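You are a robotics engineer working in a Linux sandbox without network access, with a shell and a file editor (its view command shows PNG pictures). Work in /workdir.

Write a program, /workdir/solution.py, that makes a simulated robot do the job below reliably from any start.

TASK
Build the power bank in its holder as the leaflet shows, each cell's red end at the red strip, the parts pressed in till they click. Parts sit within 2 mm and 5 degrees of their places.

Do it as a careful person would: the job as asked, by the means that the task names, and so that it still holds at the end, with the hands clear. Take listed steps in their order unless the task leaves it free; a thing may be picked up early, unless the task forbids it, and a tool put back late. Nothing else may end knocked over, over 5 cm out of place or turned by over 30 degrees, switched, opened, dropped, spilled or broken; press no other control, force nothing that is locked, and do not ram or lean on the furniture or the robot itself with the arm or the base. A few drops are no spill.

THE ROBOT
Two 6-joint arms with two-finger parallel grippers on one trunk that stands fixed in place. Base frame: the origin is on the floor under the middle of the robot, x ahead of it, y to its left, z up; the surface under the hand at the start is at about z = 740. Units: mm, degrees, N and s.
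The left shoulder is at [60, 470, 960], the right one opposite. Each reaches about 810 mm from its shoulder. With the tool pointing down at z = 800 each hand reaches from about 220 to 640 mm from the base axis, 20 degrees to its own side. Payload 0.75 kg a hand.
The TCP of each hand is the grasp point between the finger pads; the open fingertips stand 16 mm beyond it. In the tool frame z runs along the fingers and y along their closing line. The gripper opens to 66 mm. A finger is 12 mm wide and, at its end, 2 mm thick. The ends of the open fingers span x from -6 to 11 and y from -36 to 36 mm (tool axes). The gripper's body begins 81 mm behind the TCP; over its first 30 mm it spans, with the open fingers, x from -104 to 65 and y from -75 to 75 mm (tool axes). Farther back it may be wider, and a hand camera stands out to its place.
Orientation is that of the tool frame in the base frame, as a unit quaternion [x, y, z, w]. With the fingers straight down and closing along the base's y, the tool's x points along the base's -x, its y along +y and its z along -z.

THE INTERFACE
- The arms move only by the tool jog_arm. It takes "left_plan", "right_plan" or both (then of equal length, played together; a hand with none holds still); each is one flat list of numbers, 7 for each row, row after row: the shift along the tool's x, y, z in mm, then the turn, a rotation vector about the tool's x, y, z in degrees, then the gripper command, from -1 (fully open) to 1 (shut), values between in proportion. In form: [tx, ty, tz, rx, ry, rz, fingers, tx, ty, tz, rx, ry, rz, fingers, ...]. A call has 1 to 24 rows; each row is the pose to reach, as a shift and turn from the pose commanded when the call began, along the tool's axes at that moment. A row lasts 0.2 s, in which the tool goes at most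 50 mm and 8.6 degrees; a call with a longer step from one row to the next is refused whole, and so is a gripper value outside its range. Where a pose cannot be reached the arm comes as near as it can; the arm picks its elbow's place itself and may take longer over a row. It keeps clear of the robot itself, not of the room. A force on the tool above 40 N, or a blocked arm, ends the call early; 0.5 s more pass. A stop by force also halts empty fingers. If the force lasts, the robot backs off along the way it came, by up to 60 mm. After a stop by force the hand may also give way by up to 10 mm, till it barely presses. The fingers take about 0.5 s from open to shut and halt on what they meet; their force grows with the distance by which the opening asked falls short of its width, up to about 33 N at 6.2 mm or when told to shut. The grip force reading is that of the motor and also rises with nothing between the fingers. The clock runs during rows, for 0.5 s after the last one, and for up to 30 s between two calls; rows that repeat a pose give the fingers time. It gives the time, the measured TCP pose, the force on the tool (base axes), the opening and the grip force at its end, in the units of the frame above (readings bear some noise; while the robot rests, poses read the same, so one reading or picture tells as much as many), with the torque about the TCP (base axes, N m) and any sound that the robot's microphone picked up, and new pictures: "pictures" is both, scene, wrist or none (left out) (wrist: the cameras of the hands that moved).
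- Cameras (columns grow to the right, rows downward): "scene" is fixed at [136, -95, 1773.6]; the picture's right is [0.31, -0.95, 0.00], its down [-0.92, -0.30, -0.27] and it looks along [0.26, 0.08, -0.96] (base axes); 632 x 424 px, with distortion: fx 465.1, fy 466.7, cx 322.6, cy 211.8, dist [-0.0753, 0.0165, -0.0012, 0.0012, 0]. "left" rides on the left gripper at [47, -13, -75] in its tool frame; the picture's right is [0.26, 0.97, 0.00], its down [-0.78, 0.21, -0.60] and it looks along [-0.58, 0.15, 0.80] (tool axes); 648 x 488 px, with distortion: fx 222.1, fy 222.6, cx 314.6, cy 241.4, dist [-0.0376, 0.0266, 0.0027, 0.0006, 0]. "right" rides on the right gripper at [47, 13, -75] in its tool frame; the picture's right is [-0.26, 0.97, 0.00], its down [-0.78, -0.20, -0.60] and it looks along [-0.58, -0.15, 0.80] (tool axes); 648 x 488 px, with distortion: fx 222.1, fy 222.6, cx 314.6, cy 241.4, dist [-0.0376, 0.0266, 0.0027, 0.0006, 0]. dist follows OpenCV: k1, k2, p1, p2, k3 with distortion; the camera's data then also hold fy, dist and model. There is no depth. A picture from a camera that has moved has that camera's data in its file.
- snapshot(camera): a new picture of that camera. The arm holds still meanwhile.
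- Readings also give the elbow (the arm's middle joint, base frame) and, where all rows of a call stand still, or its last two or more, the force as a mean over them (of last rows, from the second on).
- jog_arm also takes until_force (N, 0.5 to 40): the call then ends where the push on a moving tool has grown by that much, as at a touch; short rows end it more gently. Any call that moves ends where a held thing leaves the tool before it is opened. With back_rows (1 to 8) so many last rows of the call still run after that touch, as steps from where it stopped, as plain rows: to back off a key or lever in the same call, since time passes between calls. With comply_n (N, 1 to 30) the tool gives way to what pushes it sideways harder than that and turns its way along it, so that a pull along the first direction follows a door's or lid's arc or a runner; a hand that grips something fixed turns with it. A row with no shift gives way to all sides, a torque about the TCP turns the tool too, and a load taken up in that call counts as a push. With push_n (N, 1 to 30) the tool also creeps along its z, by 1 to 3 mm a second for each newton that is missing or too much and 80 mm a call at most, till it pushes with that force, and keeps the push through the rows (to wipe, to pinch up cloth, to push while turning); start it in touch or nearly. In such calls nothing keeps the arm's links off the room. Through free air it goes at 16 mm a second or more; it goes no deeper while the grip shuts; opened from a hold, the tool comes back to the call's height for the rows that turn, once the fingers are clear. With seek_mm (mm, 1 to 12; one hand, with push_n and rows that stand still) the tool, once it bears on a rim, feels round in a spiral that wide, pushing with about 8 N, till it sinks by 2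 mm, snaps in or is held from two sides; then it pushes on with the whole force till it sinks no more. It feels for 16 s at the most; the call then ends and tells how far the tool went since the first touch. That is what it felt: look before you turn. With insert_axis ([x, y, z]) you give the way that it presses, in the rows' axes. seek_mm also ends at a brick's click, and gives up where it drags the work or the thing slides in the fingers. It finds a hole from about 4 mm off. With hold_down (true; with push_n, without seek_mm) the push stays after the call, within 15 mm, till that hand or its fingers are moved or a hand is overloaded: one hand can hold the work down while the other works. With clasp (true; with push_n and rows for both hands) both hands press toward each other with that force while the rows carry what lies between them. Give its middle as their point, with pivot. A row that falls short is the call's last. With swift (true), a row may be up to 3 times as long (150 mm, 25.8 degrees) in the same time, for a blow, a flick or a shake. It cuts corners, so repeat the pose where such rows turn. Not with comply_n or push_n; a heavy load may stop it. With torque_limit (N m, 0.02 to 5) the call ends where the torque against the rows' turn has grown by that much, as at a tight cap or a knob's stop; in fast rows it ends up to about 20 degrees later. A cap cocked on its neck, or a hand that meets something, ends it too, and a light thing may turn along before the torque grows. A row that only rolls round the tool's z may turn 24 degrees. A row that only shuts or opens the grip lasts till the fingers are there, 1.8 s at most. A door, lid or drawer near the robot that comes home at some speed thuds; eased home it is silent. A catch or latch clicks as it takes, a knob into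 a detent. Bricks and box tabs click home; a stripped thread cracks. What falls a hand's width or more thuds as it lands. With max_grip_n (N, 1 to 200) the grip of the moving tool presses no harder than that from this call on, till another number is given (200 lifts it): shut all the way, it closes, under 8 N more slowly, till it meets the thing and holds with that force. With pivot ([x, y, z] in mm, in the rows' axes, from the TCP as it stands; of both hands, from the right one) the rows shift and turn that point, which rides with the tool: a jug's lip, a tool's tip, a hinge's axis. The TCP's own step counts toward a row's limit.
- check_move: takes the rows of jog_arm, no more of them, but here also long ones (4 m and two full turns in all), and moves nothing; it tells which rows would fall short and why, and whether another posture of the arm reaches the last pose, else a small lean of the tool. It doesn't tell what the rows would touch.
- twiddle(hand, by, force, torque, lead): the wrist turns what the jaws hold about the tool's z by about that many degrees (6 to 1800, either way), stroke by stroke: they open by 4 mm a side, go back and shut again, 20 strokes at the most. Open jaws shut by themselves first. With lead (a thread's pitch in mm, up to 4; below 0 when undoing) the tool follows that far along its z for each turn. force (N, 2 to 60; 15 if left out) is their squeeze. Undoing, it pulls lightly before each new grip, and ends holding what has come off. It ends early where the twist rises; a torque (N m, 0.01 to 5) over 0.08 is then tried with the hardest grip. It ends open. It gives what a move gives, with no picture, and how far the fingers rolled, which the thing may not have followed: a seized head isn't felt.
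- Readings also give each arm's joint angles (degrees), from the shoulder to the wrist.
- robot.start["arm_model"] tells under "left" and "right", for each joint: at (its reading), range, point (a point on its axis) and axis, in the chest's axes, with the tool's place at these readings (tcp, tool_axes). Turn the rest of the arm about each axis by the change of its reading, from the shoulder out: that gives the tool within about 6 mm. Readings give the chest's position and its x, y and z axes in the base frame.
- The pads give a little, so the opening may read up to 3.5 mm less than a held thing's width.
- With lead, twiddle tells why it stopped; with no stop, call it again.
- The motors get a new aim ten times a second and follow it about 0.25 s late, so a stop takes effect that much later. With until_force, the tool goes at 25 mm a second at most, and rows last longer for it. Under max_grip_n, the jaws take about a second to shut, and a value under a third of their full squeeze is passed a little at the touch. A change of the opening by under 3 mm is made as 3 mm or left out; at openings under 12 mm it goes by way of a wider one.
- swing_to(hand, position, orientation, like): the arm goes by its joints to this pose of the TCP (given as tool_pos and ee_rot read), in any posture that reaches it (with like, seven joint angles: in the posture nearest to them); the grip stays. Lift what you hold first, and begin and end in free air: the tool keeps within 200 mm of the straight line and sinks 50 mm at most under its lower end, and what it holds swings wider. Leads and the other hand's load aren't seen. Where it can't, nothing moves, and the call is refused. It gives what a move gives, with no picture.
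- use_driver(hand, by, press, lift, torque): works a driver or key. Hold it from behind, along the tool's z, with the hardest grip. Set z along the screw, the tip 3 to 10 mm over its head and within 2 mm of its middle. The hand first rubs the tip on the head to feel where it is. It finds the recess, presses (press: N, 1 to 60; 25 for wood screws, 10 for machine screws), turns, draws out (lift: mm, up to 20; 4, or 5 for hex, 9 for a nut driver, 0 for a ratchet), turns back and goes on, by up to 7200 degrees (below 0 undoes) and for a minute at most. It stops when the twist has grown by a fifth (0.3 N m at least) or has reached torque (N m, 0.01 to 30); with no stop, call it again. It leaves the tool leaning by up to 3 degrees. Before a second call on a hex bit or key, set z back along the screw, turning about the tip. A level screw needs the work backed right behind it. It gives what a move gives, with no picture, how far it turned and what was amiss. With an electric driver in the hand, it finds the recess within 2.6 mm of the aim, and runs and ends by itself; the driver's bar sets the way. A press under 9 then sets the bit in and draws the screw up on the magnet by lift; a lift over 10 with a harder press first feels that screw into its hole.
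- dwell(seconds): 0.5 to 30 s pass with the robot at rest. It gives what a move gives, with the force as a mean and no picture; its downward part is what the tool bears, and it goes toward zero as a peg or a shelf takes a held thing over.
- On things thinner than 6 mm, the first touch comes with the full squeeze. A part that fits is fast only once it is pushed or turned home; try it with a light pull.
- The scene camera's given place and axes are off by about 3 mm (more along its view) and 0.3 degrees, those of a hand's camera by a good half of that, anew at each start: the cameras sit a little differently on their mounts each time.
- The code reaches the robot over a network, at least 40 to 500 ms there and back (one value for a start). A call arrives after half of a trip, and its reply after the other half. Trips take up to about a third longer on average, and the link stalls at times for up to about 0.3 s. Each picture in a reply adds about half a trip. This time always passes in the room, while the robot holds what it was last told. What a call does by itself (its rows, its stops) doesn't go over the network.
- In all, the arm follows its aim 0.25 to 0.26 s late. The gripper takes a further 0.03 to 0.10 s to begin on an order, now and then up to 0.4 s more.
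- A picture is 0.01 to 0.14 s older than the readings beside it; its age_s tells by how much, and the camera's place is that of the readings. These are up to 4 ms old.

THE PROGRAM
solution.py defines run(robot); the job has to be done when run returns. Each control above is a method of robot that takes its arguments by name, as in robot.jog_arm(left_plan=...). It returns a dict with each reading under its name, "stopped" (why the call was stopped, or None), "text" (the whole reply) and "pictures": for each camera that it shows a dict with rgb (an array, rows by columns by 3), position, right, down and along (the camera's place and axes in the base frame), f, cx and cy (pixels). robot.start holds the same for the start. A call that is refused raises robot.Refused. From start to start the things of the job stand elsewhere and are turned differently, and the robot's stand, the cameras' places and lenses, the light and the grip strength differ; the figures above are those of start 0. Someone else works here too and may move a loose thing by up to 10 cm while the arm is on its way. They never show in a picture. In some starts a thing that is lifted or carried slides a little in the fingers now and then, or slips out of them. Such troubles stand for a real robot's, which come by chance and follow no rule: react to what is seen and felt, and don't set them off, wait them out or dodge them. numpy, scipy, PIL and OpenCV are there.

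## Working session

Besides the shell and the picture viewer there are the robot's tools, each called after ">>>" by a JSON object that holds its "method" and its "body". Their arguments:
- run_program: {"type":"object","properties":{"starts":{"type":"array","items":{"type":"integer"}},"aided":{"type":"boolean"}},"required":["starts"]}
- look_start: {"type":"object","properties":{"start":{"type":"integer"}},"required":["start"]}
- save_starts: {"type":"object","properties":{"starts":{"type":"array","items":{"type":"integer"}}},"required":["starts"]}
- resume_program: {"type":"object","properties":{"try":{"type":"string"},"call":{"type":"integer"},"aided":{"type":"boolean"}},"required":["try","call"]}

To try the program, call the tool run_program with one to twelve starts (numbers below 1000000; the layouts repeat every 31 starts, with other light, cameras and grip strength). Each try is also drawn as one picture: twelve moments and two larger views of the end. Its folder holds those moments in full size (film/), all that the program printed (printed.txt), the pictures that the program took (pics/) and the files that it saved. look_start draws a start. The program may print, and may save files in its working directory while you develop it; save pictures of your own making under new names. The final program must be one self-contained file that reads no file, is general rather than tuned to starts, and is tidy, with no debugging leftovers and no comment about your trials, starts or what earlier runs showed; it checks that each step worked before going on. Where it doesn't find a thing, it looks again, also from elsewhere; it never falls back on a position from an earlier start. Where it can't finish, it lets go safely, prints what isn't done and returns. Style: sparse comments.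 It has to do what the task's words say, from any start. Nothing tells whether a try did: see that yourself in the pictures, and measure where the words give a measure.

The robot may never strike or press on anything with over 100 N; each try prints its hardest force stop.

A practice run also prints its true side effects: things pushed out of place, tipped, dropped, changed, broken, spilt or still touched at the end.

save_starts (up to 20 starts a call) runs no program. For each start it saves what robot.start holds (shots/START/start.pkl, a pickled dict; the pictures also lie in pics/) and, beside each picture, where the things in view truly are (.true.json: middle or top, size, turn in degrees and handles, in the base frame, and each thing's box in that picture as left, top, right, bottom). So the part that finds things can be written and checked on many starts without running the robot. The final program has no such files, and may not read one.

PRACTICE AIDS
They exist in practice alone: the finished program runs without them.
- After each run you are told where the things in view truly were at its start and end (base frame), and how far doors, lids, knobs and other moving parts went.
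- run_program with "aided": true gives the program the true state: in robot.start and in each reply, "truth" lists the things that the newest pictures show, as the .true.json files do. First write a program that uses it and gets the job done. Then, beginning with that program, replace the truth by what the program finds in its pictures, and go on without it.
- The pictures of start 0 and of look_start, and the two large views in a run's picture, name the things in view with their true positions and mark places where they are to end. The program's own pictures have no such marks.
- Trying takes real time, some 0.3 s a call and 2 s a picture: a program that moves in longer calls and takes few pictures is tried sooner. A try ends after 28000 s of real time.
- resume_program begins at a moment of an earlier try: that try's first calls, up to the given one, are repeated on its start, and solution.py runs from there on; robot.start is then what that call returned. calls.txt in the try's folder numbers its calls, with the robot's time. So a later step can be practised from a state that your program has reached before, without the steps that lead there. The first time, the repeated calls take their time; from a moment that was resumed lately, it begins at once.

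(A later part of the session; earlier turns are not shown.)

```bash
cd /workdir; cat src/c_vision.py; cat src/b_models.py
```

```text
# ---------------------------------------------------------------- fitting shapes to pictures

GAMMA = 2.2
CHROMA = np.array([[.58, .58, .58], [1.4, -1.4, 0], [.8, .8, -1.6]], np.float32)


def tones(rgb):
    """Lightness and the two parts of the hue, of which shade changes only the first."""
    return np.log(np.asarray(rgb, np.float32) + 8) @ (CHROMA.T / np.float32([1.74, 1.98, 1.96]))


def white_balance(rgb, gain):
    """The gains that give the mat its known colour, or the former ones where too little of it shows."""
    p = rgb[::4, ::4].reshape(-1, 3) * gain + 5
    mat = (p[:, 1] > 1.28 * p[:, 0]) & (np.abs(np.log(p[:, 2] / p[:, 1])) < 0.22) & (p[:, 1] > 50)
    return gain * MAT / (np.median(p[mat], 0) - 5) if mat.mean() > 0.08 else gain


class View:
    def __init__(self, picture, T=None, gain=np.ones(3), fingers=()):
        u, _, v = np.linalg.svd(np.c_[picture['right'], picture['down'], picture['along']])
        self.T = pose(picture['position'], u @ v) if T is None else T
        self.f = np.array([picture['f'], picture.get('fy', picture['f'])])
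        self.centre = np.array([picture['cx'], picture['cy']])
        self.dist = np.array(picture.get('dist', np.zeros(5)), float)
        self.gain = white_balance(picture['rgb'], gain)
        self.light = cv2.GaussianBlur(np.float32(picture['rgb'] * self.gain + 1) ** GAMMA, (0, 0), 0.6)
        self.rgb = self.light ** (1 / GAMMA)
        self.size = np.array(self.rgb.shape[1::-1])
        self.fingers, self.maps = list(fingers), {}
        self.depths = self.arm = self.q = None

    def tones(self):
        return np.moveaxis(tones(self.rgb), 2, 0)

    def likeness(self, colour):
        """How much each pixel looks like a colour, from 0 to 1."""
        if colour not in self.maps:
            (light, a, b), (own_light, own_a, own_b) = self.tones, tones(colour)
            vivid, own_vivid = np.hypot(a, b), np.hypot(own_a, own_b)
            grey = np.exp(-0.5 * (vivid / 0.16) ** 2)
            if colour == MIRROR:
                like = 1 - np.maximum(self.likeness(YELLOW), self.likeness(MINT))
            elif colour == INK:
                like = np.clip((own_light + 0.9 - light) * 2.5, 0, 1)
            elif colour == WHITE:
                pale, reach = self.likeness(PALE), (int(60 * self.f[0] / (self.T[2, 3] - TABLE)) + 3,) * 2
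                around = (cv2.blur(pale * light, reach) + 0.1 * tones(PALE)[0]) / (cv2.blur(pale, reach) + 0.1)
                bare = cv2.resize(cv2.erode(np.uint8(self.depths > 1e4), np.ones((3, 3))), tuple(self.size))
                like = grey * np.clip(np.where(bare, (light - own_light + 1) * 1.5, (light - around - 0.02) * 9), 0, 1)
            elif own_vivid < 0.2:
                like = grey * np.exp(-0.5 * ((light - own_light) / 0.4) ** 2)
            else:
                off = np.arctan2(b * own_a - a * own_b, a * own_a + b * own_b)
                like = np.exp(-0.5 * (off / max(0.21, 0.11 / own_vivid)) ** 2) * np.clip(vivid / own_vivid * 3 - 0.6, 0, 1)
            self.maps[colour] = like.astype(np.float32)
        return self.maps[colour]

    def rays(self, pixels):
        K = np.array([[self.f[0], 0, self.centre[0]], [0, self.f[1], self.centre[1]], [0, 0, 1]])
        return cv2.undistortPoints(np.asarray(pixels, float).reshape(-1, 1, 2), K, self.dist)[:, 0]

    def cover(self, bodies):
        """Makes a coarse picture of how far off the fingers and the given bodies are."""
        grid = np.stack(np.meshgrid(*(np.arange(2, n, 4) for n in self.size)), -1)
        self.depths = self.cast(bodies + self.fingers, self.rays(grid))[0].reshape(grid.shape[:2])
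        self.maps.pop(WHITE, None)

    def pixels(self, n):
        x, y = n[..., 0], n[..., 1]
        r = np.minimum(x * x + y * y, 9)
        k1, k2, p1, p2, k3, fx, fy, cx, cy = np.r_[self.dist, self.f, self.centre].tolist()
        g = 1 + r * (k1 + r * (k2 + r * k3)) + 2 * p1 * y + 2 * p2 * x
        return np.stack([(x * g + p2 * r) * fx + cx, (y * g + p1 * r) * fy + cy], -1)

    def project(self, points):
        c = apply(inv(self.T), points)
        return self.pixels(c[..., :2] / np.maximum(c[..., 2:], 1e-3))

    def inside(self, pixels, margin=3):
        x, y, (width, height) = pixels[..., 0], pixels[..., 1], self.size.tolist()
        return (x > margin) & (x < width - 1 - margin) & (y > margin) & (y < height - 1 - margin)

    def on_level(self, pixels, z):
        n = self.rays(pixels)
        d = np.c_[n, np.ones(len(n))] @ self.T[:3, :3].T
        return self.T[:3, 3] + d * ((z - self.T[2, 3]) / np.minimum(d[:, 2], -1e-6))[:, None]

    def cast(self, bodies, n):
        """Depth, body, solid and expected colour along rays given in normalised picture coordinates."""
        depth, hit = np.full(len(n), 1e5), np.full((len(n), 2), -1)
        colour = np.tile(np.multiply(MAT, 0.85), (len(n), 1))
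        x, y = n.T.copy()
        for b, body in enumerate(bodies):
            shape, M = body.shape, inv(body.T) @ self.T
            c = apply(inv(M), shape.points)
            p = c[:, :2] / np.maximum(c[:, 2:], 1e-3)
            low, high = np.minimum.reduceat(p, shape.first), np.maximum.reduceat(p, shape.first)
            near = np.flatnonzero(((n >= low.min(0)) & (n <= high.max(0))).all(1))
            if not len(near) or c[:, 2].max() < 1:
                continue
            rays, xs, ys = np.c_[n[near], np.ones(len(near))] @ M[:3, :3].T, x[near], y[near]
            for k, solid in enumerate(shape.solids):
                i = np.flatnonzero((xs >= low[k, 0]) & (xs <= high[k, 0]) & (ys >= low[k, 1]) & (ys <= high[k, 1]))
                if not len(i):
                    continue
                slope = rays[i] @ solid.normals.T + 1e-12
                t = -(solid.normals @ M[:3, 3] + solid.offsets) / slope
                entry = np.where(slope < 0, t, -1e9)
                face, t0 = entry.argmax(1), entry.max(1)
                ok = (t0 > 0) & (t0 < np.where(slope > 0, t, 1e9).min(1)) & (t0 < depth[near[i]])
                i = near[i[ok]]
                depth[i], hit[i] = t0[ok], (b, k)
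                colour[i] = np.outer(0.7 + 0.3 * np.clip(solid.normals[face[ok]] @ body.T[2, :3], -0.5, 1), solid.colour)
        return depth, hit, colour

    def edge_points(self, bodies, limit):
        """Visible points on the edges of the fitted bodies."""
        found = []
        for b, body in enumerate(bodies):
            if not body.fitted:
                continue
            s, M = body.shape, inv(self.T) @ body.T
            eye = inv(M)[:3, 3] - s.a
            f1, f2 = (eye * s.n1).sum(1) > 0, (eye * s.n2).sum(1) > 0
            A, B = apply(M, s.a), apply(M, s.b)
            e = np.flatnonzero(((f1 != f2) | (f1 & s.sharp)) & (A[:, 2] > 12) & (B[:, 2] > 12))
            pa, pb = A[e, :2] / A[e, 2:], B[e, :2] / B[e, 2:]
            keep = self.inside(self.pixels((pa + pb) / 2), -10)
            e, along = e[keep], (pb - pa)[keep]
            total = np.r_[0, np.cumsum(norm(along) * self.f[0])]
            step = max(1.5, total[-1] / limit)
            at = np.arange(step / 2, total[-1], step)
            i = np.searchsorted(total, at) - 1
            u, e = (at - total[i]) / (total[i + 1] - total[i]), e[i]
            found.append(np.c_[A[e] + (B[e] - A[e]) * u[:, None], unit(along[i])[:, ::-1] * (-1, 1),
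                               np.full(len(e), b), s.owner[e], e, u, np.full(len(e), step)])
        found = np.vstack(found)
        c, normal, own = found[:, :3], found[:, 3:5], found[:, 5:7]
        n = c[:, :2] / c[:, 2:]
        rays = n + np.array([-0.3, 0.3, -2.5, 2.5])[:, None, None] * normal / self.f[0]
        depth, hit, colour = (a.reshape(4, len(n), *a.shape[1:]) for a in self.cast(bodies, rays.reshape(-1, 2)))
        hidden = ((depth < c[:, 2] - 2.5) & (hit[..., 0] != own[:, 0])).any(0)
        step = (colour[1] - colour[0]) @ CHROMA.T
        keep = self.inside(self.pixels(n)) & (hit[:2] == own).all(2).any(0) & ~hidden & (norm(step) > 14)
        return dict(c=c[keep], n=n[keep], normal=normal[keep], step=step[keep], body=own[keep, 0].astype(int),
                    edge=found[keep, 7].astype(int), u=found[keep, 8], length=found[keep, 9])

    def crossings(self, e, reach):
        """For each edge point, the likeliest places of its colour step along the normal, and their quality."""
        pitch = 0.5 if reach < 10 else 1.0
        k = np.arange(-reach - 2 * pitch, reach + 2.5 * pitch, pitch)
        tangent = e['normal'][:, None, ::-1] * (-1, 1)
        profile = 0
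        for side in (-0.8, 0.8):
            at = self.pixels(e['n'][:, None] + (k[:, None] * e['normal'][:, None] + side * tangent) / self.f[0])
            profile = profile + cv2.remap(self.light if reach < 5 else self.rgb, at.astype(np.float32), None, cv2.INTER_CUBIC,
                                          borderMode=cv2.BORDER_REPLICATE) / 2
        if reach < 5:  # blur spreads light, so only there does an edge keep its place
            profile = profile * np.maximum(profile.mean(1, keepdims=True), 1) ** (1 / GAMMA - 1) / GAMMA
        profile = profile @ CHROMA.T
        trust = np.ones_like(e['step'])
        trust[:, 0] = 1 / np.hypot(1, norm(e['step'][:, 1:]) / 35)  # where the hue changes, lightness tells little
        step, slope = e['step'] * trust, (profile[:, 2:] - profile[:, :-2]) / (2 * pitch) * trust[:, None]
        g = (slope * unit(step)[:, None]).sum(2)
        left, mid, right = g[:, :-2], g[:, 1:-1], g[:, 2:]
        cosine = mid / (norm(slope[:, 1:-1]) + 1)
        strength = np.maximum(mid, 0) / (0.06 * norm(step)[:, None] + 1.5)
        quality = np.where((mid >= left) & (mid > right), np.maximum(cosine, 0) ** 4 * strength ** 2 / (1 + strength ** 2), 0)
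        place = k[2:-2] + pitch * 0.5 * (left - right) / np.minimum(left - 2 * mid + right, -1e-6)
        best = np.argsort(-quality, axis=1)[:, :2 if reach < 5 else 4]
        return np.clip(np.take_along_axis(place, best, 1), -99, 99), np.take_along_axis(quality, best, 1)


def freedom(movers, about, shifts, turns):
    """How far views or bodies may move together: one standard deviation along and round each vector."""
    shifts, turns = (np.eye(3) * v if np.ndim(v) < 2 else np.reshape(v, (-1, 3)) for v in (shifts, turns))
    rows = [np.r_[v, 0, 0, 0] for v in shifts if norm(v)]
    rows += [np.r_[np.cross(about, w), w] for w in np.radians(turns) if norm(w)]
    return movers, np.array(rows).T


def settle(J, place, quality, weight, theta, delta, widths):
    """Robust least squares for each row of delta, with the matches weighted anew at each width."""
    outer = (J[:, :, None] * J[:, None]).reshape(len(J), -1)
    for width in widths:
        w = quality * np.exp(-0.5 * ((place - (delta @ J.T)[..., None]) / width) ** 2)
        total = w.sum(2)
        gain = weight / (total + 0.15) / max(width, 0.8) ** 2
        H = ((gain * total) @ outer).reshape(len(delta), len(theta), -1) + np.eye(len(theta))
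        delta = np.linalg.solve(H, ((gain * (w * place).sum(2)) @ J - theta)[..., None])[..., 0]
    score = np.log1p(total / 0.15) @ weight - 0.5 * ((theta + delta) ** 2).sum(1)
    best = score.argmax()
    return delta[best], H[best], score[best]


class Fit:
    """Moves views and bodies within their freedoms till the bodies' edges lie on those in the pictures."""

    def __init__(self, scenes, freedoms, reaches=(16, 6, 3), limit=700):
        count = sum(basis.shape[1] for _, basis in freedoms) + 1  # the last lets small things look larger or smaller
        self.maps, column = {}, 0
        for movers, basis in freedoms:
            for mover in movers:
                self.maps.setdefault(mover, np.zeros((6, count)))[:, column:column + basis.shape[1]] = basis
            column += basis.shape[1]
        start = {mover: mover.T for mover in self.maps}
        self.theta, self.H, self.score = np.zeros(count), np.eye(count), 0
        for body in (b for _, bodies in scenes for b in bodies):
            body.support = body.seen = 0
        for reach in reaches:
            self.matches = [m for view, bodies in scenes if (m := self.match(view, bodies, reach, limit))]
            if not self.matches:
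                return
            J, place, quality, weight = (np.concatenate([m[key] for m in self.matches])
                                         for key in ('J', 'place', 'quality', 'weight'))
            if reach > 8:
                i = np.arange(0, len(J), len(J) // 350 + 1)
                data = J[i], place[i], quality[i], weight[i] * len(J) / len(i), self.theta
                delta, _, _ = settle(*data, self.guesses(*data, reach), np.linspace(reach / 5, 1.2, 7))
            else:
                delta, self.H, self.score = settle(J, place, quality, weight, self.theta, np.zeros((1, count)),
                                                   np.linspace(reach / 3, reach / 5, 5))
            self.theta = np.r_[(self.theta + delta)[:-1], 0]
            for mover, M in self.maps.items():
                mover.T = screw(M @ self.theta) @ start[mover]
        for m in self.matches:
            m['miss'] = m['place'] - (m['J'] @ delta)[:, None]
            m['good'] = (m['quality'] * (np.abs(m['miss']) < 1.2)).max(1) > 0.25
            for b, body in enumerate(m['bodies']):
                body.seen += m['length'][m['body'] == b].sum()
                body.support += m['length'][(m['body'] == b) & m['good']].sum()

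    def match(self, view, bodies, reach, limit):
        bodies = bodies + view.fingers
        e = view.edge_points(bodies, limit)
        if not len(e['c']):
            return None
        e['place'], e['quality'] = view.crossings(e, reach)
        pull = np.c_[e['normal'], -(e['normal'] * e['n']).sum(1)] * view.f[0] / e['c'][:, 2:] @ view.T[:3, :3].T
        points = apply(view.T, e['c'])
        rate = np.c_[pull, np.cross(points, pull)]
        still = np.zeros((6, len(self.theta)))
        e['J'] = np.zeros((len(rate), len(self.theta)))
        for b, body in enumerate(bodies):
            i = e['body'] == b
            e['J'][i] = rate[i] @ (self.maps.get(body, still) - self.maps.get(view, still))
            e['J'][i, -1] = 0.03 * ((points[i] - body.middle) * pull[i]).sum(1) * (body.shape.radius < 20)
        e['weight'] = np.minimum(e['length'], 6) / 4 * np.minimum(norm(e['step']) / 70, 1)
        return dict(e, view=view, bodies=bodies, pull=pull)

    @staticmethod
    def guesses(J, place, quality, weight, theta, reach):
        draws = np.random.default_rng(0).normal(size=(2500, len(theta))) * np.linspace(0, 1.3, 2500)[:, None] ** 0.3
        k = np.arange(-reach - 6, reach + 7)
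        table = (quality[:, None] * np.exp(-0.5 * ((place[:, None] - k[:, None]) / (reach / 6)) ** 2)).sum(2)
        bins = np.clip(np.rint(draws @ J.T).astype(int) - k[0], 0, len(k) - 1)
        score = np.log1p(table / 0.15)[np.arange(len(J)), bins] @ weight - 0.5 * ((theta + draws) ** 2).sum(1)
        return draws[np.r_[0, np.argsort(-score)[:24]]]

    def doubt(self, mover, point, other=None):
        """Covariance of the shift at a point and of the turn in degrees, of one mover against another."""
        M = self.maps.get(mover, 0) - self.maps.get(other, 0)
        M = np.r_[M[:3] + np.cross(M[3:].T, point).T, np.degrees(M[3:])]
        return M @ np.linalg.solve(self.H, M.T)


def share(body):
    """The part of a body's visible edges that the last fit found."""
    return body.support / (body.seen + 10)


class Marks:
    """Points on a shape with their colours, and points round its outline that should not have its main colour."""

    def __init__(self, shape, main, count, margin):
        rng, rows = np.random.default_rng(0), []
        self.colours = list(dict.fromkeys([main] + [s.colour for s in shape.solids]))
        corners = [s.points[s.hull.simplices] for s in shape.solids]
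        areas = [norm(np.cross(c[:, 1] - c[:, 0], c[:, 2] - c[:, 0])) for c in corners]
        density = 6000 / sum(a.sum() for a in areas)
        for s, c, area in zip(shape.solids, corners, areas):
            i = rng.choice(len(c), int(area.sum() * density), p=area / area.sum())
            points, normals = (rng.dirichlet(np.ones(3), len(i))[..., None] * c[i]).sum(1), s.hull.equations[i, :3]
            rows.append(np.c_[points, normals, np.full(len(i), self.colours.index(s.colour))][shape.distances(points + 0.03 * normals) > 0])
        rows = rng.permutation(np.vstack(rows))
        shares = np.bincount(rows[:, 6].astype(int)) ** 0.6
        rows = np.vstack([rows[rows[:, 6] == k][:int(count * part / shares.sum() + 0.5)] for k, part in enumerate(shares)])
        self.normals, self.colour = rows[:, 3:6], rows[:, 6].astype(int)
        half, ring = (shape.high - shape.low) / 2, []
        for (k, along), a, b in itertools.product(enumerate(np.eye(3)), SIDES, SIDES):
            n1, n2, n = a * np.roll(along, 1), b * np.roll(along, 2), int(count / 10 * half[k] ** 0.5 / (half ** 0.5).sum() + 0.8)
            ring += [np.r_[shape.middle + (n1 + n2) * (half + margin) + along * half * u, n1, n2]
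                     for u in np.linspace(-1, 1, 2 * n + 1)[1::2]]
        self.ring, self.points = np.array(ring), np.vstack([rows[:, :3], np.array(ring)[:, :3]])

    def agreement(self, poses, views):
        """How well each pose agrees with the views' colours, up to 1, and how much of the shape they show."""
        count = len(self.normals)
        group = np.eye(3)[np.r_[self.colour > 0, np.full(len(self.ring), 2)]]
        colour, hits, shown = np.r_[self.colour, np.zeros(len(self.ring), int)], *np.zeros((2, len(poses), 3))
        for view in views:
            like = np.array([view.likeness(c) for c in self.colours])
            M = (inv(view.T) @ poses).astype(np.float32)
            near = np.flatnonzero((M[:, 2, 3] > 15) & (np.abs(M[:, :2, 3]) < 1.7 * M[:, 2:3, 3]).all(1))
            for i in np.array_split(near, len(near) // 500 + 1):
                c = np.float32(self.points) @ M[i, :3, :3].swapaxes(1, 2) + M[i, None, :3, 3]
                at = view.pixels(c[..., :2] / np.maximum(c[..., 2:], 1))
                x, y = (np.clip(at[..., k] + 0.5, 0, int(view.size[k]) - 3).astype(int) for k in range(2))
                free = view.inside(at) & (c[..., 2] < view.depths[y // 4, x // 4] + group @ (4, 4, 25))
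                eye = -(M[i, None, :3, 3] @ M[i, :3, :3])[:, 0]
                facing = np.maximum(eye @ self.normals.T - (self.points[:count] * self.normals).sum(1) - 0.22 * norm(eye)[:, None], 0)
                outline = (eye @ self.ring[:, 3:6].T > 0) != (eye @ self.ring[:, 6:].T > 0)
                weight = np.hstack([w / (w.sum(1, keepdims=True) + 1e-6) for w in (facing, outline)]) * free * view.f[0] / norm(eye)[:, None]
                hits[i] += (weight * like[colour, y, x]) @ group
                shown[i] += weight @ group
        main, other, around = ((hits + (0, 0.014, 0.05)) / (shown + (0.12, 0.02, 0.1))).T
        return main * (0.6 + 0.5 * other) - around, shown[:, :2].sum(1)


# ---------------------------------------------------------------- the things of the job

MAT, PALE, BLACK, AMBER, INK = (78, 130, 133), (180, 179, 172), (66, 65, 65), (165, 120, 60), (35, 36, 36)
GREEN, CREAM, STEEL, BLUE, RED = (70, 115, 78), (215, 208, 185), (178, 178, 179), (60, 78, 145), (210, 82, 72)
MINT, YELLOW, ORANGE, WHITE = (82, 172, 120), (215, 200, 70), (215, 130, 65), (230, 229, 222)
MIRROR, CHIP, GOLD = (110, 140, 140), (80, 78, 80), (190, 160, 100)
SIDEWAYS = pose(rotation=turn(Y * 90))
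SIDES = (-1, 1)
FLOOR = 18.0
BAYS = 75.7 - 22 * np.arange(6)
SLOT, POCKET = -49.05, -70.6
SOCKETS = {'torch': (26.0, -3.83, 5.3, 6.3), 'gauge': (0.0, 7.6, 13.3, 5.75), 'button': (-24.85, 7.09, 4.8, 4.8)}


def holder_shape():
    """The origin is on the table, and the charger's pocket lies toward -y."""
    s = [prism(rounded(49.5, 109.4, 5.6), 0, 4.9, BLACK), box(-43.5, 43.5, -96.1, 96.1, 4.9, 15.5, AMBER)]
    for a in SIDES:
        s.append(box(-40, 40, a * 92.8, a * 96.1, 15.5, 20.8, AMBER))
        for b in SIDES:
            s += [prism(circle(a * 42.8, b * 103.35, 3.2, 12), 4.9, 5, WHITE), box(a * 40, a * 43.5, b * 46, b * 96.1, 15.5, 20.8, AMBER)]
    return Shape(s)


def shell_shape():
    outline = rounded(38.8, 91.7, 4.5)
    s = [prism(outline, 15.5, FLOOR, BLACK), box(-30.3, 30.3, SLOT - 1.8, SLOT + 1.8, FLOOR, FLOOR + 0.1, INK)]
    for a in SIDES:
        s += [prism([p for p in outline if a * p[0] > 35.6] + [(a * 35.56, b * 91.3) for b in SIDES], FLOOR, 25.2, BLACK),
              prism([(b * x, a * y) for b in SIDES for x, y in ((35.56, 88.5), (35.56, 91.3), (34.3, 91.7))], FLOOR, 25.2, BLACK),
              box(a * 35.56, a * 36.5, -86.4, 86.4, 25.2, 27.6, BLACK), box(-33.7, 33.7, a * 88.5, a * 89.2, 25.2, 27.6, BLACK),
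              box(-35.56, 35.56, SLOT + a * 1.8, SLOT + a * 4.4, FLOOR, 26.2, BLACK),
              box(a * 30.3, a * 35.56, SLOT - 1.8, SLOT + 1.8, FLOOR, 26.2, BLACK),
              box(a * 33.2, a * 34.7, POCKET - 16.8, POCKET + 16.4, FLOOR, 19.9, BLACK)]
        s += [box(a * 15, a * 33.2, POCKET - 0.2 + b * 15.15, POCKET - 0.2 + b * 16.6, FLOOR, 19.9, BLACK) for b in SIDES]
    for y in BAYS:
        s += [box(20.35, 27.35, y - 1, y + 1, FLOOR, FLOOR + 0.05, RED), box(22.85, 24.85, y - 3.5, y + 3.5, FLOOR, FLOOR + 0.06, RED),
              box(-24.75, -23, y - 3.55, y + 3.55, FLOOR, FLOOR + 0.05, PALE), box(-32.6, 32.6, y + 9.5, y + 12.5, FLOOR, 26.2, BLACK)]
    return Shape(s)


def charger_shape():
    s = [box(-32.85, 32.85, -14.8, 14.8, 0, 2.5, GREEN), box(-28.65, -21.25, -11.55, -4.15, 2.5, 5.5, CHIP)]
    s += [box(a * 4.72, a * 17.07, -14.2, -0.68, 2.5, 7.7, STEEL) for a in SIDES]
    return Shape(s + [wall for socket in SOCKETS.values() for wall in rim(*socket, 1.22, 2.5, 4.2, CREAM)])


def guard_shape():
    return Shape([box(-30, 30, -1.4, 1.4, 0, 17, BLUE)] +
                 [box(x - 2.55, x + 2.55, -1.5, 1.5, 10.6, 15.5, CHIP) for x in (-18, -9, 9, 18)] +
                 [box(x - 1.1, x + 1.1, -1.5, 1.5, 1.6, 5.6, GOLD) for x in range(-12, 13, 6)])


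def strip_shape(colour):
    return Shape([box(-65, 65, -1, 1, 0, 17, colour)] +
                 [prism(circle(x, 9, 4.5, 12), -1.2, 1.2, STEEL, pose(rotation=turn(X * 90))) for x in range(-55, 56, 22)])


def cell_shape():
    return Shape([prism(circle(0, 0, radius, n), a, b, colour, SIDEWAYS) for radius, n, a, b, colour in (
        (9, 24, -32.4, 24.6, MINT), (9, 24, 24.6, 32, RED), (7.4, 16, -32.5, -32.4, MIRROR), (7, 16, 32, 32.1, PALE))])


def lid_shape():
    return Shape([prism(rounded(39, 92, 5.3), 0, 13, STEEL), prism(circle(-25.1, -63.9, 5, 16), 13, 13.1, ORANGE),
                  prism(circle(26.3, -75, 4.1, 16), 13, 13.1, WHITE), box(-13, 13, -69.3, -57.5, 13, 13.1, INK)])


def tray_shape(half_x, blocks):
    """A tray with its rails and stands, each given by its middle, half size and top."""
    return Shape([prism(rounded(half_x - 0.3, 84.7, 7), 0, 6, PALE)] +
                 [box(x - a, x + a, y - b, y + b, 6, top, PALE, True) for x, y, a, b, top in blocks])


def finger_shape(side):
    """One finger in the tool's frame when the gripper is shut."""
    def section(z, x0, x1, y0, y1):
        return [(x, side * y, z) for x in (x0, x1) for y in (y0, y1)]
    middle, knee = section(-38, -21.75, 18.5, 5.45, 25.55), section(-58, -27, 27, 7.6, 37.6)
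    return Shape([Solid(section(16, -2.2, 7.7, 0, 1.9) + middle, INK),
                  Solid(middle + section(-49, -27, 27, 6.8, 36.8) + knee, INK, True),
                  Solid(section(-58, -19, 19, 7.6, 40) + section(-85, -19, 19, 9, 40), INK, True)], 2.5)


SHAPES = {'holder': holder_shape(), 'shell': shell_shape(), 'charger': charger_shape(), 'guard': guard_shape(), 'cell': cell_shape(), 'lid': lid_shape(),
          'long tray': tray_shape(150, [(x, y + s * 8, 23, 1.3, 9) for x in (-104, -6) for y in (-54, 0, 54) for s in SIDES] +
                                  [(x + s * 3.2, y, 2, 5, 12) for x in (72, 118) for y in (-44, 44) for s in SIDES]),
          'short tray': tray_shape(100, [(73.5 + s * 3.8, y, 2, 5, 12) for y in (16, 55.5) for s in SIDES] +
                                   [(0, 54, 10.5, 4.3, 11), (-60, -25, 4, 4.8, 11), (-66, 45, 3, 3, 11), (46, -48, 24, 10, 15)]),
          'red strip': strip_shape(RED), 'white strip': strip_shape(WHITE),
          'gauge': Shape([box(-13, 13, -5.4, 5.4, 0, 16, WHITE), box(-12.2, 12.2, -4.9, 4.9, 16, 16.1, INK)]),
          'torch': Shape([box(-5, 5, -5.95, 5.95, 0, 13.75, YELLOW), prism(circle(0, 0, 4, 16), 13.75, 14, MIRROR)]),
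          'button': Shape([Solid([(*c, z) for r, z in ((4, 0), (4.5, 0.5), (4.5, 16.5), (4, 17)) for c in circle(0, 0, r)], ORANGE)])}
FINGERS = [finger_shape(side) for side in SIDES]
PALM = Shape([box(-40, 40, -75, 75, -150, -81, INK, True), box(-104, 0, -28, 28, -140, -81, INK, True),
              box(30, 65, -32, 32, -110, -68, INK, True), box(-40, 40, -45, 45, -235, -150, INK, True)], 12)
```

```bash
cd /workdir; cat dev/pre.py dev/dbg.py /tmp/ex.py /tmp/w.py /tmp/v.py dev/lay.py /tmp/lay1.py /tmp/lay2.py
```

```text
import glob as _g
for _f in sorted(_g.glob('/workdir/src/*.py'))+['/workdir/dev/dbg.py']: exec(compile(open(_f).read(),_f,'exec'))
import sys,pickle,time; sys.path.insert(0,'/workdir/dev')
from mont import mont
import numpy as np, cv2
np.set_printoptions(precision=2,suppress=True,linewidth=200)
def overlay(view,bodies,scale=2,crop=None,gam=.7,m=None):
    im=(255*(view.rgb.clip(0,255)/255.)**gam).astype(np.uint8)
    im=cv2.resize(im,None,fx=scale,fy=scale,interpolation=cv2.INTER_CUBIC)
    if m is None: m=view.edge_points(bodies,3000); good=np.ones(len(m['n']),bool)
    else: good=m['good']
    px=(view.pixels(m['n'])+.5)*scale-.5
    for p,g in zip(px,good): cv2.circle(im,tuple(int(round(v*16)) for v in p),8,(255,255,0) if g else (255,0,255),-1,cv2.LINE_8,4)
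    if crop is not None:
        c,w,h=crop; c=view.project(c)*scale; x=int(np.clip(c[0]-w/2,0,im.shape[1]-w)); y=int(np.clip(c[1]-h/2,0,im.shape[0]-h)); im=im[y:y+h,x:x+w]
    return im
def paramfit(build,p,keys,fits,pick,prior=2.0):
    """one Gauss-Newton step on shape parameters with the fits' freedoms eliminated; build(p)->list of shapes, pick(body)->index or None"""
    base=build(p); D=[]
    for k in keys:
        q=type(p)(p); q[k]+=1e-3; D.append([(a.points-b.points)/1e-3 for a,b in zip(build(q),base)])
    H=np.eye(len(keys))/prior**2; g=np.zeros(len(keys))
    for fit in fits:
        Js,Ks,r,w=[],[],[],[]
        for m in fit.matches:
            K=np.zeros((len(m['J']),len(keys)))
            for b,body in enumerate(m['bodies']):
                j=pick(body)
                if j is None: continue
                i=m['body']==b; s=body.shape; e=m['edge'][i]; u=(s.span[e,0]+(s.span[e,1]-s.span[e,0])*m['u'][i])[:,None]
                for k in range(len(keys)):
                    d=D[k][j][s.ends[e,0]]*(1-u)+D[k][j][s.ends[e,1]]*u
                    K[i,k]=((d@body.T[:3,:3].T)*m['pull'][i]).sum(1)
            ww=m['quality']*np.exp(-.5*(m['miss']/1.0)**2); t=ww.sum(1)
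            Js.append(m['J']);Ks.append(K);r.append((ww*m['miss']).sum(1)/(t+1e-9));w.append(m['weight']*t/(t+.15))
        if not Js: continue
        J,K,r,w=map(np.concatenate,(Js,Ks,r,w))
        A=(J.T*w)@J+np.eye(J.shape[1]); B=(J.T*w)@K
        H+=(K.T*w)@K-B.T@np.linalg.solve(A,B); g+=(K.T*w)@r-B.T@np.linalg.solve(A,(J.T*w)@r-fit.theta)
    d=np.linalg.solve(H,g)
    for k,v in zip(keys,d): p[k]=float(p[k]+v)
    return dict(zip(keys,np.sqrt(np.diag(np.linalg.inv(H)))))
def show(p,sd=None): print(','.join(f'{k}={v:.2f}'+(f'[{sd[k]:.1f}]' if sd and sd.get(k,0)>.1 else '') for k,v in p.items()))
def crop(view,c,half,scale,gam=.8):
    p=view.project(np.array(c,float)); M=np.array([[-scale,0,(p[0]+half)*scale],[0,-scale,(p[1]+half)*scale]])
    return cv2.warpAffine((255*(view.rgb.clip(0,255)/255.)**gam).astype(np.uint8),M,(int(2*half*scale),)*2,flags=cv2.INTER_CUBIC)
class P(dict):
    __getattr__=dict.__getitem__
def arm_of(reply,side):
    class R: start=reply
    return Arm(R,side)
def replay_aims(D,side):
    """yields (index,name,q before,q,aim,previous row's aim)"""
    A=arm_of(D['log'][0][2],side); T=linkage(A.shoulder,A.q)[2]
    for i,(n,k,r) in enumerate(D['log']):
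        if n=='swing_to' and k['hand']==side: prev=T; T=pose(k['position'],Rotation.from_quat(k['orientation']).as_matrix())
        elif n=='jog_arm' and side+'_plan' in k:
            rows=np.reshape(k[side+'_plan'],(-1,7)); Ts=[T]+[T@pose(x[:3],turn(x[3:6])) for x in rows]; T=Ts[-1]
            prev=next((t for t in Ts[::-1] if max(gap(t,T))>1e-3),T)
        else: continue
        q0=A.q; A.read(r); yield i,n,q0,A.q,angles(A.shoulder,T),angles(A.shoulder,prev)
        if r['stopped']: T=linkage(A.shoulder,A.q)[2]
NAMES={'red contact strip':'red strip','white contact strip':'white strip','protection board':'guard','round cell':'cell','charger board':'charger','charge gauge':'gauge','power button':'button','torch module':'torch','upper shell':'lid'}
def truth(s):
    import json
    T={}
    for f in _g.glob(f'/workdir/shots/{s}/pics/*.true.json'):
        for t in json.load(open(f))['things']: T[(t['name'],tuple(t['centre']))]=t
    return list(T.values())
def rundir(run): return _g.glob('/workdir/runs/'+(run if '_' in str(run) else '%03d_*'%int(run)))[0]
class Pic(dict):
    def __getitem__(s,k):
        v=dict.__getitem__(s,k)
        return (cv2.imread(s.file)[...,::-1].copy() if v is None else cv2.imdecode(v,1) if v.ndim<3 else v) if k=='rgb' else v
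def load(run):
    D=pickle.load(open(rundir(run)+'/log.pkl','rb'))
    files={c:sorted(_g.glob(rundir(run)+'/pics/*_%s.png'%c),key=lambda f:int(f.split('/')[-1].split('_')[0])) for c in ('left','right','scene')}
    for i,(_,_,r) in list(enumerate(D['log']))[::-1]:
        for c,p in r.get('pictures',{}).items():
            r['pictures'][c]=p=Pic(p); p.file=files[c].pop() if files[c] else None
    if os.path.exists(rundir(run)+'/states.pkl'): D['states']=pickle.load(open(rundir(run)+'/states.pkl','rb'))
    return D
exec(open('/workdir/dev/rec.py').read())
def bench_at(D,call):
    b=Bench(type('R',(),dict(start=D['log'][0][2],Refused=KeyError))); restore(b,D['states'][call])
    for a in b.arms: a.reply=D['log'][call-D['base']][2]
    return b
def bench_of(D,run,name):
    b=Bench(type('R',(),dict(start=D['log'][0][2],Refused=KeyError))); restore(b,pickle.load(open(rundir(run)+f'/{name}.pkl','rb'))); return b
def views_of(D,b,idx):
    out=[]
    for k,i in idx:
        if k=='scene': continue
        A=b.arms[k=='right']; r=D['log'][i][2]; A.read(r); v=View(r['pictures'][k],A.camera_at(A.q),fingers=hand(A.tool,A.opening)[:2]); v.side=k; out.append(v)
    return out
def ortho(v,T,hx,hy,z,s=3):
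    g=np.stack(np.meshgrid(np.arange(hy,-hy,-1/s),np.arange(hx,-hx,-1/s))[::-1],-1); P=apply(T,np.concatenate([g,np.full(g.shape[:2]+(1,),z)],-1))
    return cv2.remap(v.rgb,v.project(P).astype(np.float32),None,cv2.INTER_CUBIC)
exec(open('/workdir/dev/pre.py').read())
# ex.py run name call,call,...   replays examine on the pictures of these calls
D=load(sys.argv[1]); name=sys.argv[2]; cs=list(map(int,sys.argv[3].split(','))); b=bench_at(D,cs[0]); it=iter(cs); V=[]
def look(*a,**k):
    c=next(it); bb=bench_at(D,c); r=D['log'][c-D['base']][2]; A=next(A for A in bb.arms if A.side in r['pictures']); V.append(bb.view(A)); return V[-1]
b.look=look
_r=refine
def refine(part,views,*a,**k):
    _r(part,views,*a,**k); print('  ',sys._getframe(1).f_code.co_name,part.middle.round(1),part.T[:3,2].round(1),part.T[:3,0].round(1),'%.2f %.2f'%(part.score,share(part)))
part=min((p for p in b.parts if p.name==name and not p.seated),key=lambda p:norm(p.middle-b.holder.middle))
try: print(b.examine(part))
except StopIteration: print('wants more')
print(part.middle,part.T[:3,2])
mont([crop(v,part.middle,45,4) for v in V],len(V),'/tmp/v.png')
exec(open('/workdir/dev/pre.py').read())
# w.py run name : changes of a thing's true and believed pose
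D=load(sys.argv[1]); name=sys.argv[2]; last=lb=None
for i,(n,k,r) in enumerate(D['log']):
    c=i+D['base']
    for t in r.get('truth',[]) if r.get('pictures') else []:
        if NAMES.get(t['name'],t['name'])==name:
            v=np.r_[t['centre'],t['yaw'],t['tilt']]
            if last is None or np.abs(v-last).max()>2.5: print(c,'true',v); last=v
    for p in D['states'].get(c,{}).get('parts',[]):
        if p[0]==name:
            v=np.r_[p[1][:3,3],heading(p[1][:3,0]),angle_between(p[1][:3,2],Z)]
            if lb is None or np.abs(v-lb).max()>2.5: print(c,'   seen',v.round()); lb=v
exec(open('/workdir/dev/pre.py').read())
# usage: v.py run call,call,... [half scale cols]   (nearest earlier picture of each call)
D=load(sys.argv[1]); base=D['base']; ims=[]; lab=[]
half=int(sys.argv[3]) if len(sys.argv)>3 else 70; sc=float(sys.argv[4]) if len(sys.argv)>4 else 3
for c in map(int,sys.argv[2].split(',')):
    while not D['log'][c-base][2].get('pictures'): c-=1
    n,k,r=D['log'][c-base]
    for side,p in r.get('pictures',{}).items():
        v=View(p,MOUNTS.get(side)); ims.append(crop(v,TIP+Z*3,half,sc) if half else cv2.resize(p['rgb'][::-1,::-1],None,fx=sc,fy=sc)); lab.append(c)
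mont(ims,min(len(ims),int(sys.argv[5]) if len(sys.argv)>5 else 3),'/tmp/v.png',labels=lab)
def true_bench(s):
    st=pickle.load(open(f'/workdir/shots/{s}/start.pkl','rb'))
    b=Bench(type('R',(),dict(start=st,Refused=KeyError))); Tr=truth(s)
    for t in Tr:
        n=NAMES.get(t['name']); c=np.array(t['centre'],float); y=t['yaw']
        if n=='red strip': b.holder.T=b.shell.T=flat(485 if c[0]<610 else 535, round((c[1]-250)/50)*50+15,740,0)
        if n in('red strip','guard'):
            T=flat(*c[:2],746,y+180)@inv(RACKS[n][1]); b.parts.append(Part(RACKS[n][0],T))
        if not n: continue
        R={'cell':flat(0,0,0,y+90),'charger':flat(0,0,0,y+90),'lid':flat(0,0,0,y+90),'gauge':flat(0,0,0,y+90)@ON_FACE,'torch':flat(0,0,0,y+90)@ON_SIDE,'button':flat(0,0,0,y+90)@ON_FACE}.get(n,flat(0,0,0,y))
        p=Part(n,R); p.T=shifted(R,c-p.middle)
        if p.kind.small: p.T=resting(p.shape,p.T,t['foot_top_z'][0] if t['foot_top_z'][0]>741 else TABLE)
        b.parts.append(p)
    for t in Tr:
        if t['name']=='lower shell' and norm(b.holder.T[:2,3]-t['centre'][:2])>3: print('holder?',s); b.holder.T=b.shell.T=flat(*t['centre'][:2],TABLE,0)
    return b
exec(open('/workdir/dev/pre.py').read()); exec(open('/workdir/dev/lay.py').read())
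for s in map(int,sys.argv[1:]) if sys.argv[1:] else range(31):
    b=true_bench(s); out=[]
    for name,place in STEPS[:-1]:
        loose=sorted([p for p in b.parts if p.name==name and not p.seated],key=lambda p:norm(p.middle-b.holder.middle))
        if not loose: out.append('no '+name); continue
        for p in loose:
            P=Planner(b,p,b.shell.T@place); st=P.plan()
            if st: break
        if not st: out.append('NONE %s %s'%(name,p.middle.round().astype(int)))
        else:
            worst=max(strain(x.arm.joints_for(leaned(x.T@x.grip,x.lean))) for x in st)
            T=leaned(st[0].T@st[0].grip,st[0].lean); h=hand(T,st[0].width+p.kind.room); room=clearance(h[:2],b.obstacles(p))
            if worst>6 or room<1.5 or len(st)>4: out.append('%s(%d s%.0f r%.1f)'%(name,len(st),worst,room))
        p.T=b.shell.T@place; p.seated=True
    print(s,b.holder.T[:2,3],len(b.parts),'; '.join(out),flush=True)
exec(open('/workdir/dev/pre.py').read()); exec(open('/workdir/dev/lay.py').read())
for s,name in ((3,'gauge'),(14,'gauge'),(19,'gauge'),(30,'gauge'),(21,'button'),(27,'button')):
    b=true_bench(s)
    for n,place in STEPS:
        if n==name: break
        p=b.named(n); p.T=b.shell.T@place; p.seated=True
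    part=b.named(name); around=b.obstacles(part)
    print(s,name,part.middle,'zhead %.0f'%heading(part.T[:3,2]),[('%.0f h%.0f'%(norm((part.middle-a.shoulder)[:2]),heading(part.middle-a.shoulder))) for a in b.arms],[(p.name,p.middle.round()) for p in b.parts if p is not part and not p.seated and norm(p.middle-part.middle)<70])
    P=Planner(b,part,b.shell.T@place); c0=P.cost.copy(); print('  finite picks',np.isfinite(c0[0]).sum())
    for s_,a,g in sorted(np.argwhere(np.isfinite(c0[0])).tolist(),key=lambda i:c0[0][tuple(i)])[:2]:
        T=leaned(P.poses[0,s_]@P.grips[g],P.leans[s_,a,g]); h=hand(T,P.widths[g]+9)
        print('   plan','LR'[a],g,'%.1f'%c0[0,s_,a,g],b.arms[a].joints_for(T).round(),'%.1f %.1f'%(clearance(h[:2],around,20),clearance(h[2:],around,20)))
    out=[]
    for arm,tilt,roll,swing in itertools.product(b.arms,range(20,56,3),range(0,360,15),range(-30,31,10)):
        T=pointed(arm,part.middle+Z*1.5,tilt,roll-swing,swing); q=arm.joints_for(T)
        if q[1]<69.5 and q[2]>28 and q[4]>10 and abs(q[5])<170 and abs(T[2,1])<0.35:
            w=np.ptp(apply(part.T,part.shape.points)@T[:3,1]); h=hand(T,w+6)
            out.append((min(clearance(h[:2],around,8),clearance(h[2:],around,10)-2,lowest(h[2:])-TABLE-2)-max(q[1]-64,0),arm.side,tilt,roll,swing,q.round(),round(w),'skew %.0f'%wrap(heading(T[:3,1])-heading(part.T[:3,2]))))
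    for o in sorted(out,key=lambda o:-o[0])[:2]: print('   free %.1f'%o[0],*o[1:])
```

```bash
cd /workdir; cat dev/trace.py; grep -n -i "torch" runs/066_start2/trace.txt | head -40; python /tmp/w.py 066_start2 torch | head -20
```

```text
NAMES={'red contact strip':'red strip','white contact strip':'white strip','protection board':'guard','round cell':'cell','charger board':'charger','charge gauge':'gauge','power button':'button','torch module':'torch','upper shell':'lid'}
def last_truth():
    for n,k,r in LOG[::-1]:
        if r.get('pictures') and 'truth' in r: return r['truth']
    return []
def tr(part):
    t=[x for x in last_truth() if NAMES.get(x['name'])==part.name]
    if not t: return ''
    x=min(t,key=lambda x:norm(part.middle-x['centre'])); return 'true %s t%d y%d %d-%d'%(np.array(x['centre']).astype(int),x['tilt'],x['yaw'],*x['foot_top_z'])
def ps(p): return '%s z%s h%.0f'%(p.middle.round(1),p.T[:3,2].round(2),heading(p.T[:3,0]))
VERB=[1]
def say(level,*a):
    if not OUT: OUT.append(open('trace.txt','w',buffering=1))
    print(calls(),*a,file=OUT[0])
    if level<=LOUD[0]: print(calls(),*a)
OUT=[]; LOUD=[0]; MARKS=[]
def crash():
    import traceback; t=traceback.format_exc(); say(9,t); print('CRASH',calls(),' / '.join(l.strip()[:150] for l in t.splitlines()[-6:] if '^^' not in l))
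def finish():
    dump(); print('steps',' '.join(MARKS),'| calls',calls(),'cpu %.0f'%time.process_time())
def traced(name,after,before=None):
    obj,_,attr=name.rpartition('.'); f=getattr(globals()[obj],attr) if obj else globals()[attr]
    def g(*a,**k):
        c=before(*a,**k) if before else None
        try: r=f(*a,**k)
        except Setback as e:
            if not hasattr(e,'told'): e.told=1; say(0,'SETBACK in',name,str(e)[:110])
            raise
        after(r,c,*a,**k); return r
    setattr(globals()[obj],attr,g) if obj else globals().__setitem__(attr,g)
def tilt_of(T): return angle_between(T[:3,2],-Z)
traced('Planner.plan',lambda r,c,s:say(1,'PLAN',s.part.name,r and ' '.join('%s:%s/%.0f@%.0f%s'%(x.what,x.arm.side[0],tilt_of(x.T@x.grip),apply(x.grip,TIP)[0],'L%d'%x.lean if x.lean else '') for x in r)))
traced('find_hold',lambda r,c,b,a,*_:say(2,' hold d',(apply(a.hold@inv(c),TIP)-TIP).round(1),turn_of(a.hold@inv(c)).round(1),'sh %.2f op %.1f'%(share(a.held),a.opening),tr(a.held)),lambda b,a,*_:a.hold)
def _tb(r,c,b,a,m,*_):
    s=''
    if a.held:
        T=a.tool@a.hold; P=min((b.shell.T@p for n,p in STEPS if n==a.held.name),key=lambda P:norm(P[:3,3]-T[:3,3])); P=a.held.kind.likes(P,T)
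        s='rel %s %s sh %.2f %s'%((T[:3,3]-P[:3,3]).round(1),turn_of(T@inv(P)).round(1),share(a.held),tr(a.held))
    say(2,' bearing',r,(a.tip-c).round(1),'sh %.2f'%(sum(x.support for x in m)/(1+sum(x.seen for x in m))),s)
traced('take_bearing',_tb,lambda b,a,*_:a.tip)
traced('load',lambda r,c,a,f,*_:f and say(1+(len(f)==1),' load',a.clicked,len(LOG)-c[1]-1,(a.tip-c[0]).round(1),LOG[-2][2][a.side+'_wrist_force'],a.reply['stopped'] or ''),lambda a,*_:(a.tip,len(LOG)))
traced('offset_in_touch',lambda r,c,b,a,*_:say(1,' touch',r[0].round(1),'ends',r[1].round(1),r[2].round(1),tr(a.held)))
traced('Bench.examine',lambda r,c,b,p:say(1,'EXAMINE',p.name,r,ps(p),tr(p)))
traced('pick',lambda r,c,b,p,*a:say(2,' picked'))
traced('check_grip',lambda *a:0)
for _n in ('seat','rest','hand_over','recover','locate','close','lay_lid','touch','prepare'): traced(_n,lambda *a:0)
traced('put_in',lambda r,c,b,n,p:(MARKS.append('%s%d'%(n[:2],calls())),say(1,'DONE',n)))
traced('fetch',lambda *a:say(0,'FETCHED'))
traced('set_down',lambda *a:say(0,'SET DOWN'))
traced('Bench.take_stock',lambda r,c,b,v:say(1,'STOCK',' | '.join('%s %.2f %s'%(p.name[:5],p.score,p.middle.round().astype(int)) for p in b.parts if not p.seated)))
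traced('inspect_lid',lambda r,c,b,lid:say(1,' overhang',*overhang(lid,b.shell.T@STEPS[-1][1]).round(1),'%.2f'%share(lid),tr(lid)))
traced('wipe',lambda r,c,b,l,s,e:say(1,' wiped',s,e))
traced('confirm',lambda r,c,b,p,m:say(1,' confirmed %.2f'%share(p),tr(p)))
_rec=recover
def recover(b):
    FAILS.append(calls())
    if len(FAILS)==CFG.get('fails',12)+1: raise GiveUp('too many setbacks')
    return _rec(b)
FAILS=[]
traced('Bench.look',lambda r,c,b,t,*a,**k:say(2,' look',unit(t-r.T[:3,3]).round(2),'%.0f'%norm(t-r.T[:3,3])))
_refine=refine
def refine(part,views,*a,**k):
    import sys
    T=part.T; m=part.middle; _refine(part,views,*a,**k)
    if sys._getframe(1).f_code.co_name=='find_top' and VERB[0]>2: print('   way',part.T[:3,2].round(1),part.T[:3,0].round(1),'%.2f %.2f'%(part.score,share(part)))
    if sys._getframe(1).f_code.co_name=='grasp': say(2,' refit',(part.middle-m).round(1),turn_of(part.T@inv(T)).round(0),'sc %.2f sh %.2f'%(part.score,share(part)),ps(part),tr(part))
traced('Bench.__init__',lambda r,c,b,*a:BENCH.append(b))
def _fl(r,c,b,lid,h,m=()):
    P=b.shell.T@STEPS[-1][1]; E=inv(P)@lid.T
    say(1,' lid',E[:3,3].round(1),turn_of(E).round(1),'sh %.2f %.2f'%(share(lid),sum(x.support for x in m)/(1+sum(x.seen for x in m))),*[apply(v,TIP).round(1) for v in r.values()],tr(lid))
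traced('find_lid',_fl)
traced('clasp_for',lambda r,c,b,a,l,p:say(1,' clasp',a.side,r[:3,2].round(2),r[:3,0].round(2),strain(a.joints_for(p@r)).round(1)))
10:34 STOCK long  0.64 [ 567 -217  745] | short 1.15 [ 580 -217  746] | lid 1.11 [357  28 766] | cell 1.04 [545 163 754] | cell 1.02 [397 312 755] | cell 1.01 [330 217 749] | cell 0.89 [531 245 755] | cell 0.89 [531 299 755] | cell 0.88 [466 222 756] | charg 0.88 [ 623 -267  761] | red s 0.75 [657 225 752] | guard 0.96 [ 654 -186  755] | torch 1.20 [ 541 -158  751] | butto 1.20 [ 550 -199  752]
32:74 EXAMINE torch True [ 542.3 -158.6  748.6] z[-1.  -0.1 -0. ] h-12 true [ 544 -158  751] t90 y-173 746-756
33:74 PLAN torch pick:r/0@1 rest:r/0@1 pick:r/48@-1 seat:r/42@-1
38:85 PLAN torch rest:r/1@5 pick:r/48@-1 seat:r/42@-1
0 true [ 544. -158.  751. -173.   90.]
34    seen [ 542. -165.  751.  167.   90.]
71    seen [ 549. -157.  748.  157.   90.]
72    seen [ 546. -158.  751.  113.   90.]
74    seen [ 549. -158.  749.  168.   90.]
75    seen [ 548. -156.  747. -109.   90.]
76    seen [ 548. -157.  748.   48.   90.]
85 true [ 543. -157.  785. -158.   89.]
85    seen [ 547. -156.  782.  -44.   90.]
86    seen [ 481.  -78.  845. -131.   86.]
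91 true [ 192.  -72.   52. -156.   90.]
```

```bash
cd /workdir; sed -n 26,46p runs/066_start2/trace.txt | cut -c1-220; python /tmp/ex.py 066_start2 torch 70,71,72,73,74 | tail -42
```

```text
61  bearing True [ 0.  -0.   0.1] sh 0.80 
68  load True 4 [ 0.2 -0.5 -2.9] [-7.1, -3.7, 25.9] 
70 DONE charger
71  look [-0.07 -0.08 -0.99] 132
72  look [ 0.66  0.03 -0.75] 126
74  look [-0.03  0.66 -0.75] 124
74 EXAMINE torch True [ 542.3 -158.6  748.6] z[-1.  -0.1 -0. ] h-12 true [ 544 -158  751] t90 y-173 746-756
74 PLAN torch pick:r/0@1 rest:r/0@1 pick:r/48@-1 seat:r/42@-1
75  refit [-1.1  0.1 -1.8] [ 0.  0. 12.] sc 0.79 sh 0.32 [ 541.2 -158.5  746.8] z[-0.95 -0.31 -0.  ] h-109 true [ 544 -158  751] t90 y-173 746-756
76  refit [-0.1 -0.5  1.2] [-0.  0.  3.] sc 0.85 sh 0.49 [ 541.1 -159.   748. ] z[-0.93 -0.36  0.  ] h48 true [ 544 -158  751] t90 y-173 746-756
85  hold d [-0.2 -0.2 -0.1] [-0.  0.  0.] sh 0.42 op 12.8 true [ 543 -157  785] t89 y-158 780-790
85  picked
85 PLAN torch rest:r/1@5 pick:r/48@-1 seat:r/42@-1
86 SETBACK in rest stopped in row 23 (right hand): the held thing left the tool; the commanded pose is now the measured one
91  look [ 0.41  0.28 -0.87] 196
93  look [ 0.04 -0.15 -0.99] 189
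93 STOCK long  0.54 [ 566 -219  743] | short 0.93 [ 580 -218  746] | lid 1.00 [357  28 765] | cell 1.04 [545 163 754] | cell 1.02 [397 312 755] | cell 1.01 [330 217 749] | cell 0.89 [531 245 755] | cell 0.89 [531 299 755
95  look [ 0.37 -0.03 -0.93] 230
96  look [ 0.05 -0.01 -1.  ] 227
97  look [-0.09 -0.05 -0.99] 231
98  look [ 0.05 -0.02 -1.  ] 230
wants more
[ 541.25 -158.37  751.27] [-0.1   0.99  0.  ]Traceback (most recent call last):
  File "/tmp/ex.py", line 14, in <module>
    mont([crop(v,part.middle,45,4) for v in V],len(V),'/tmp/v.png')
    ~~~~^^^^^^^^^^^^^^^^^^^^^^^^^^^^^^^^^^^^^^^^^^^^^^^^^^^^^^^^^^^
  File "/workdir/dev/mont.py", line 9, in mont
    h=max(i.shape[0] for i in o); w=max(i.shape[1] for i in o)
ValueError: max() iterable argument is empty
```

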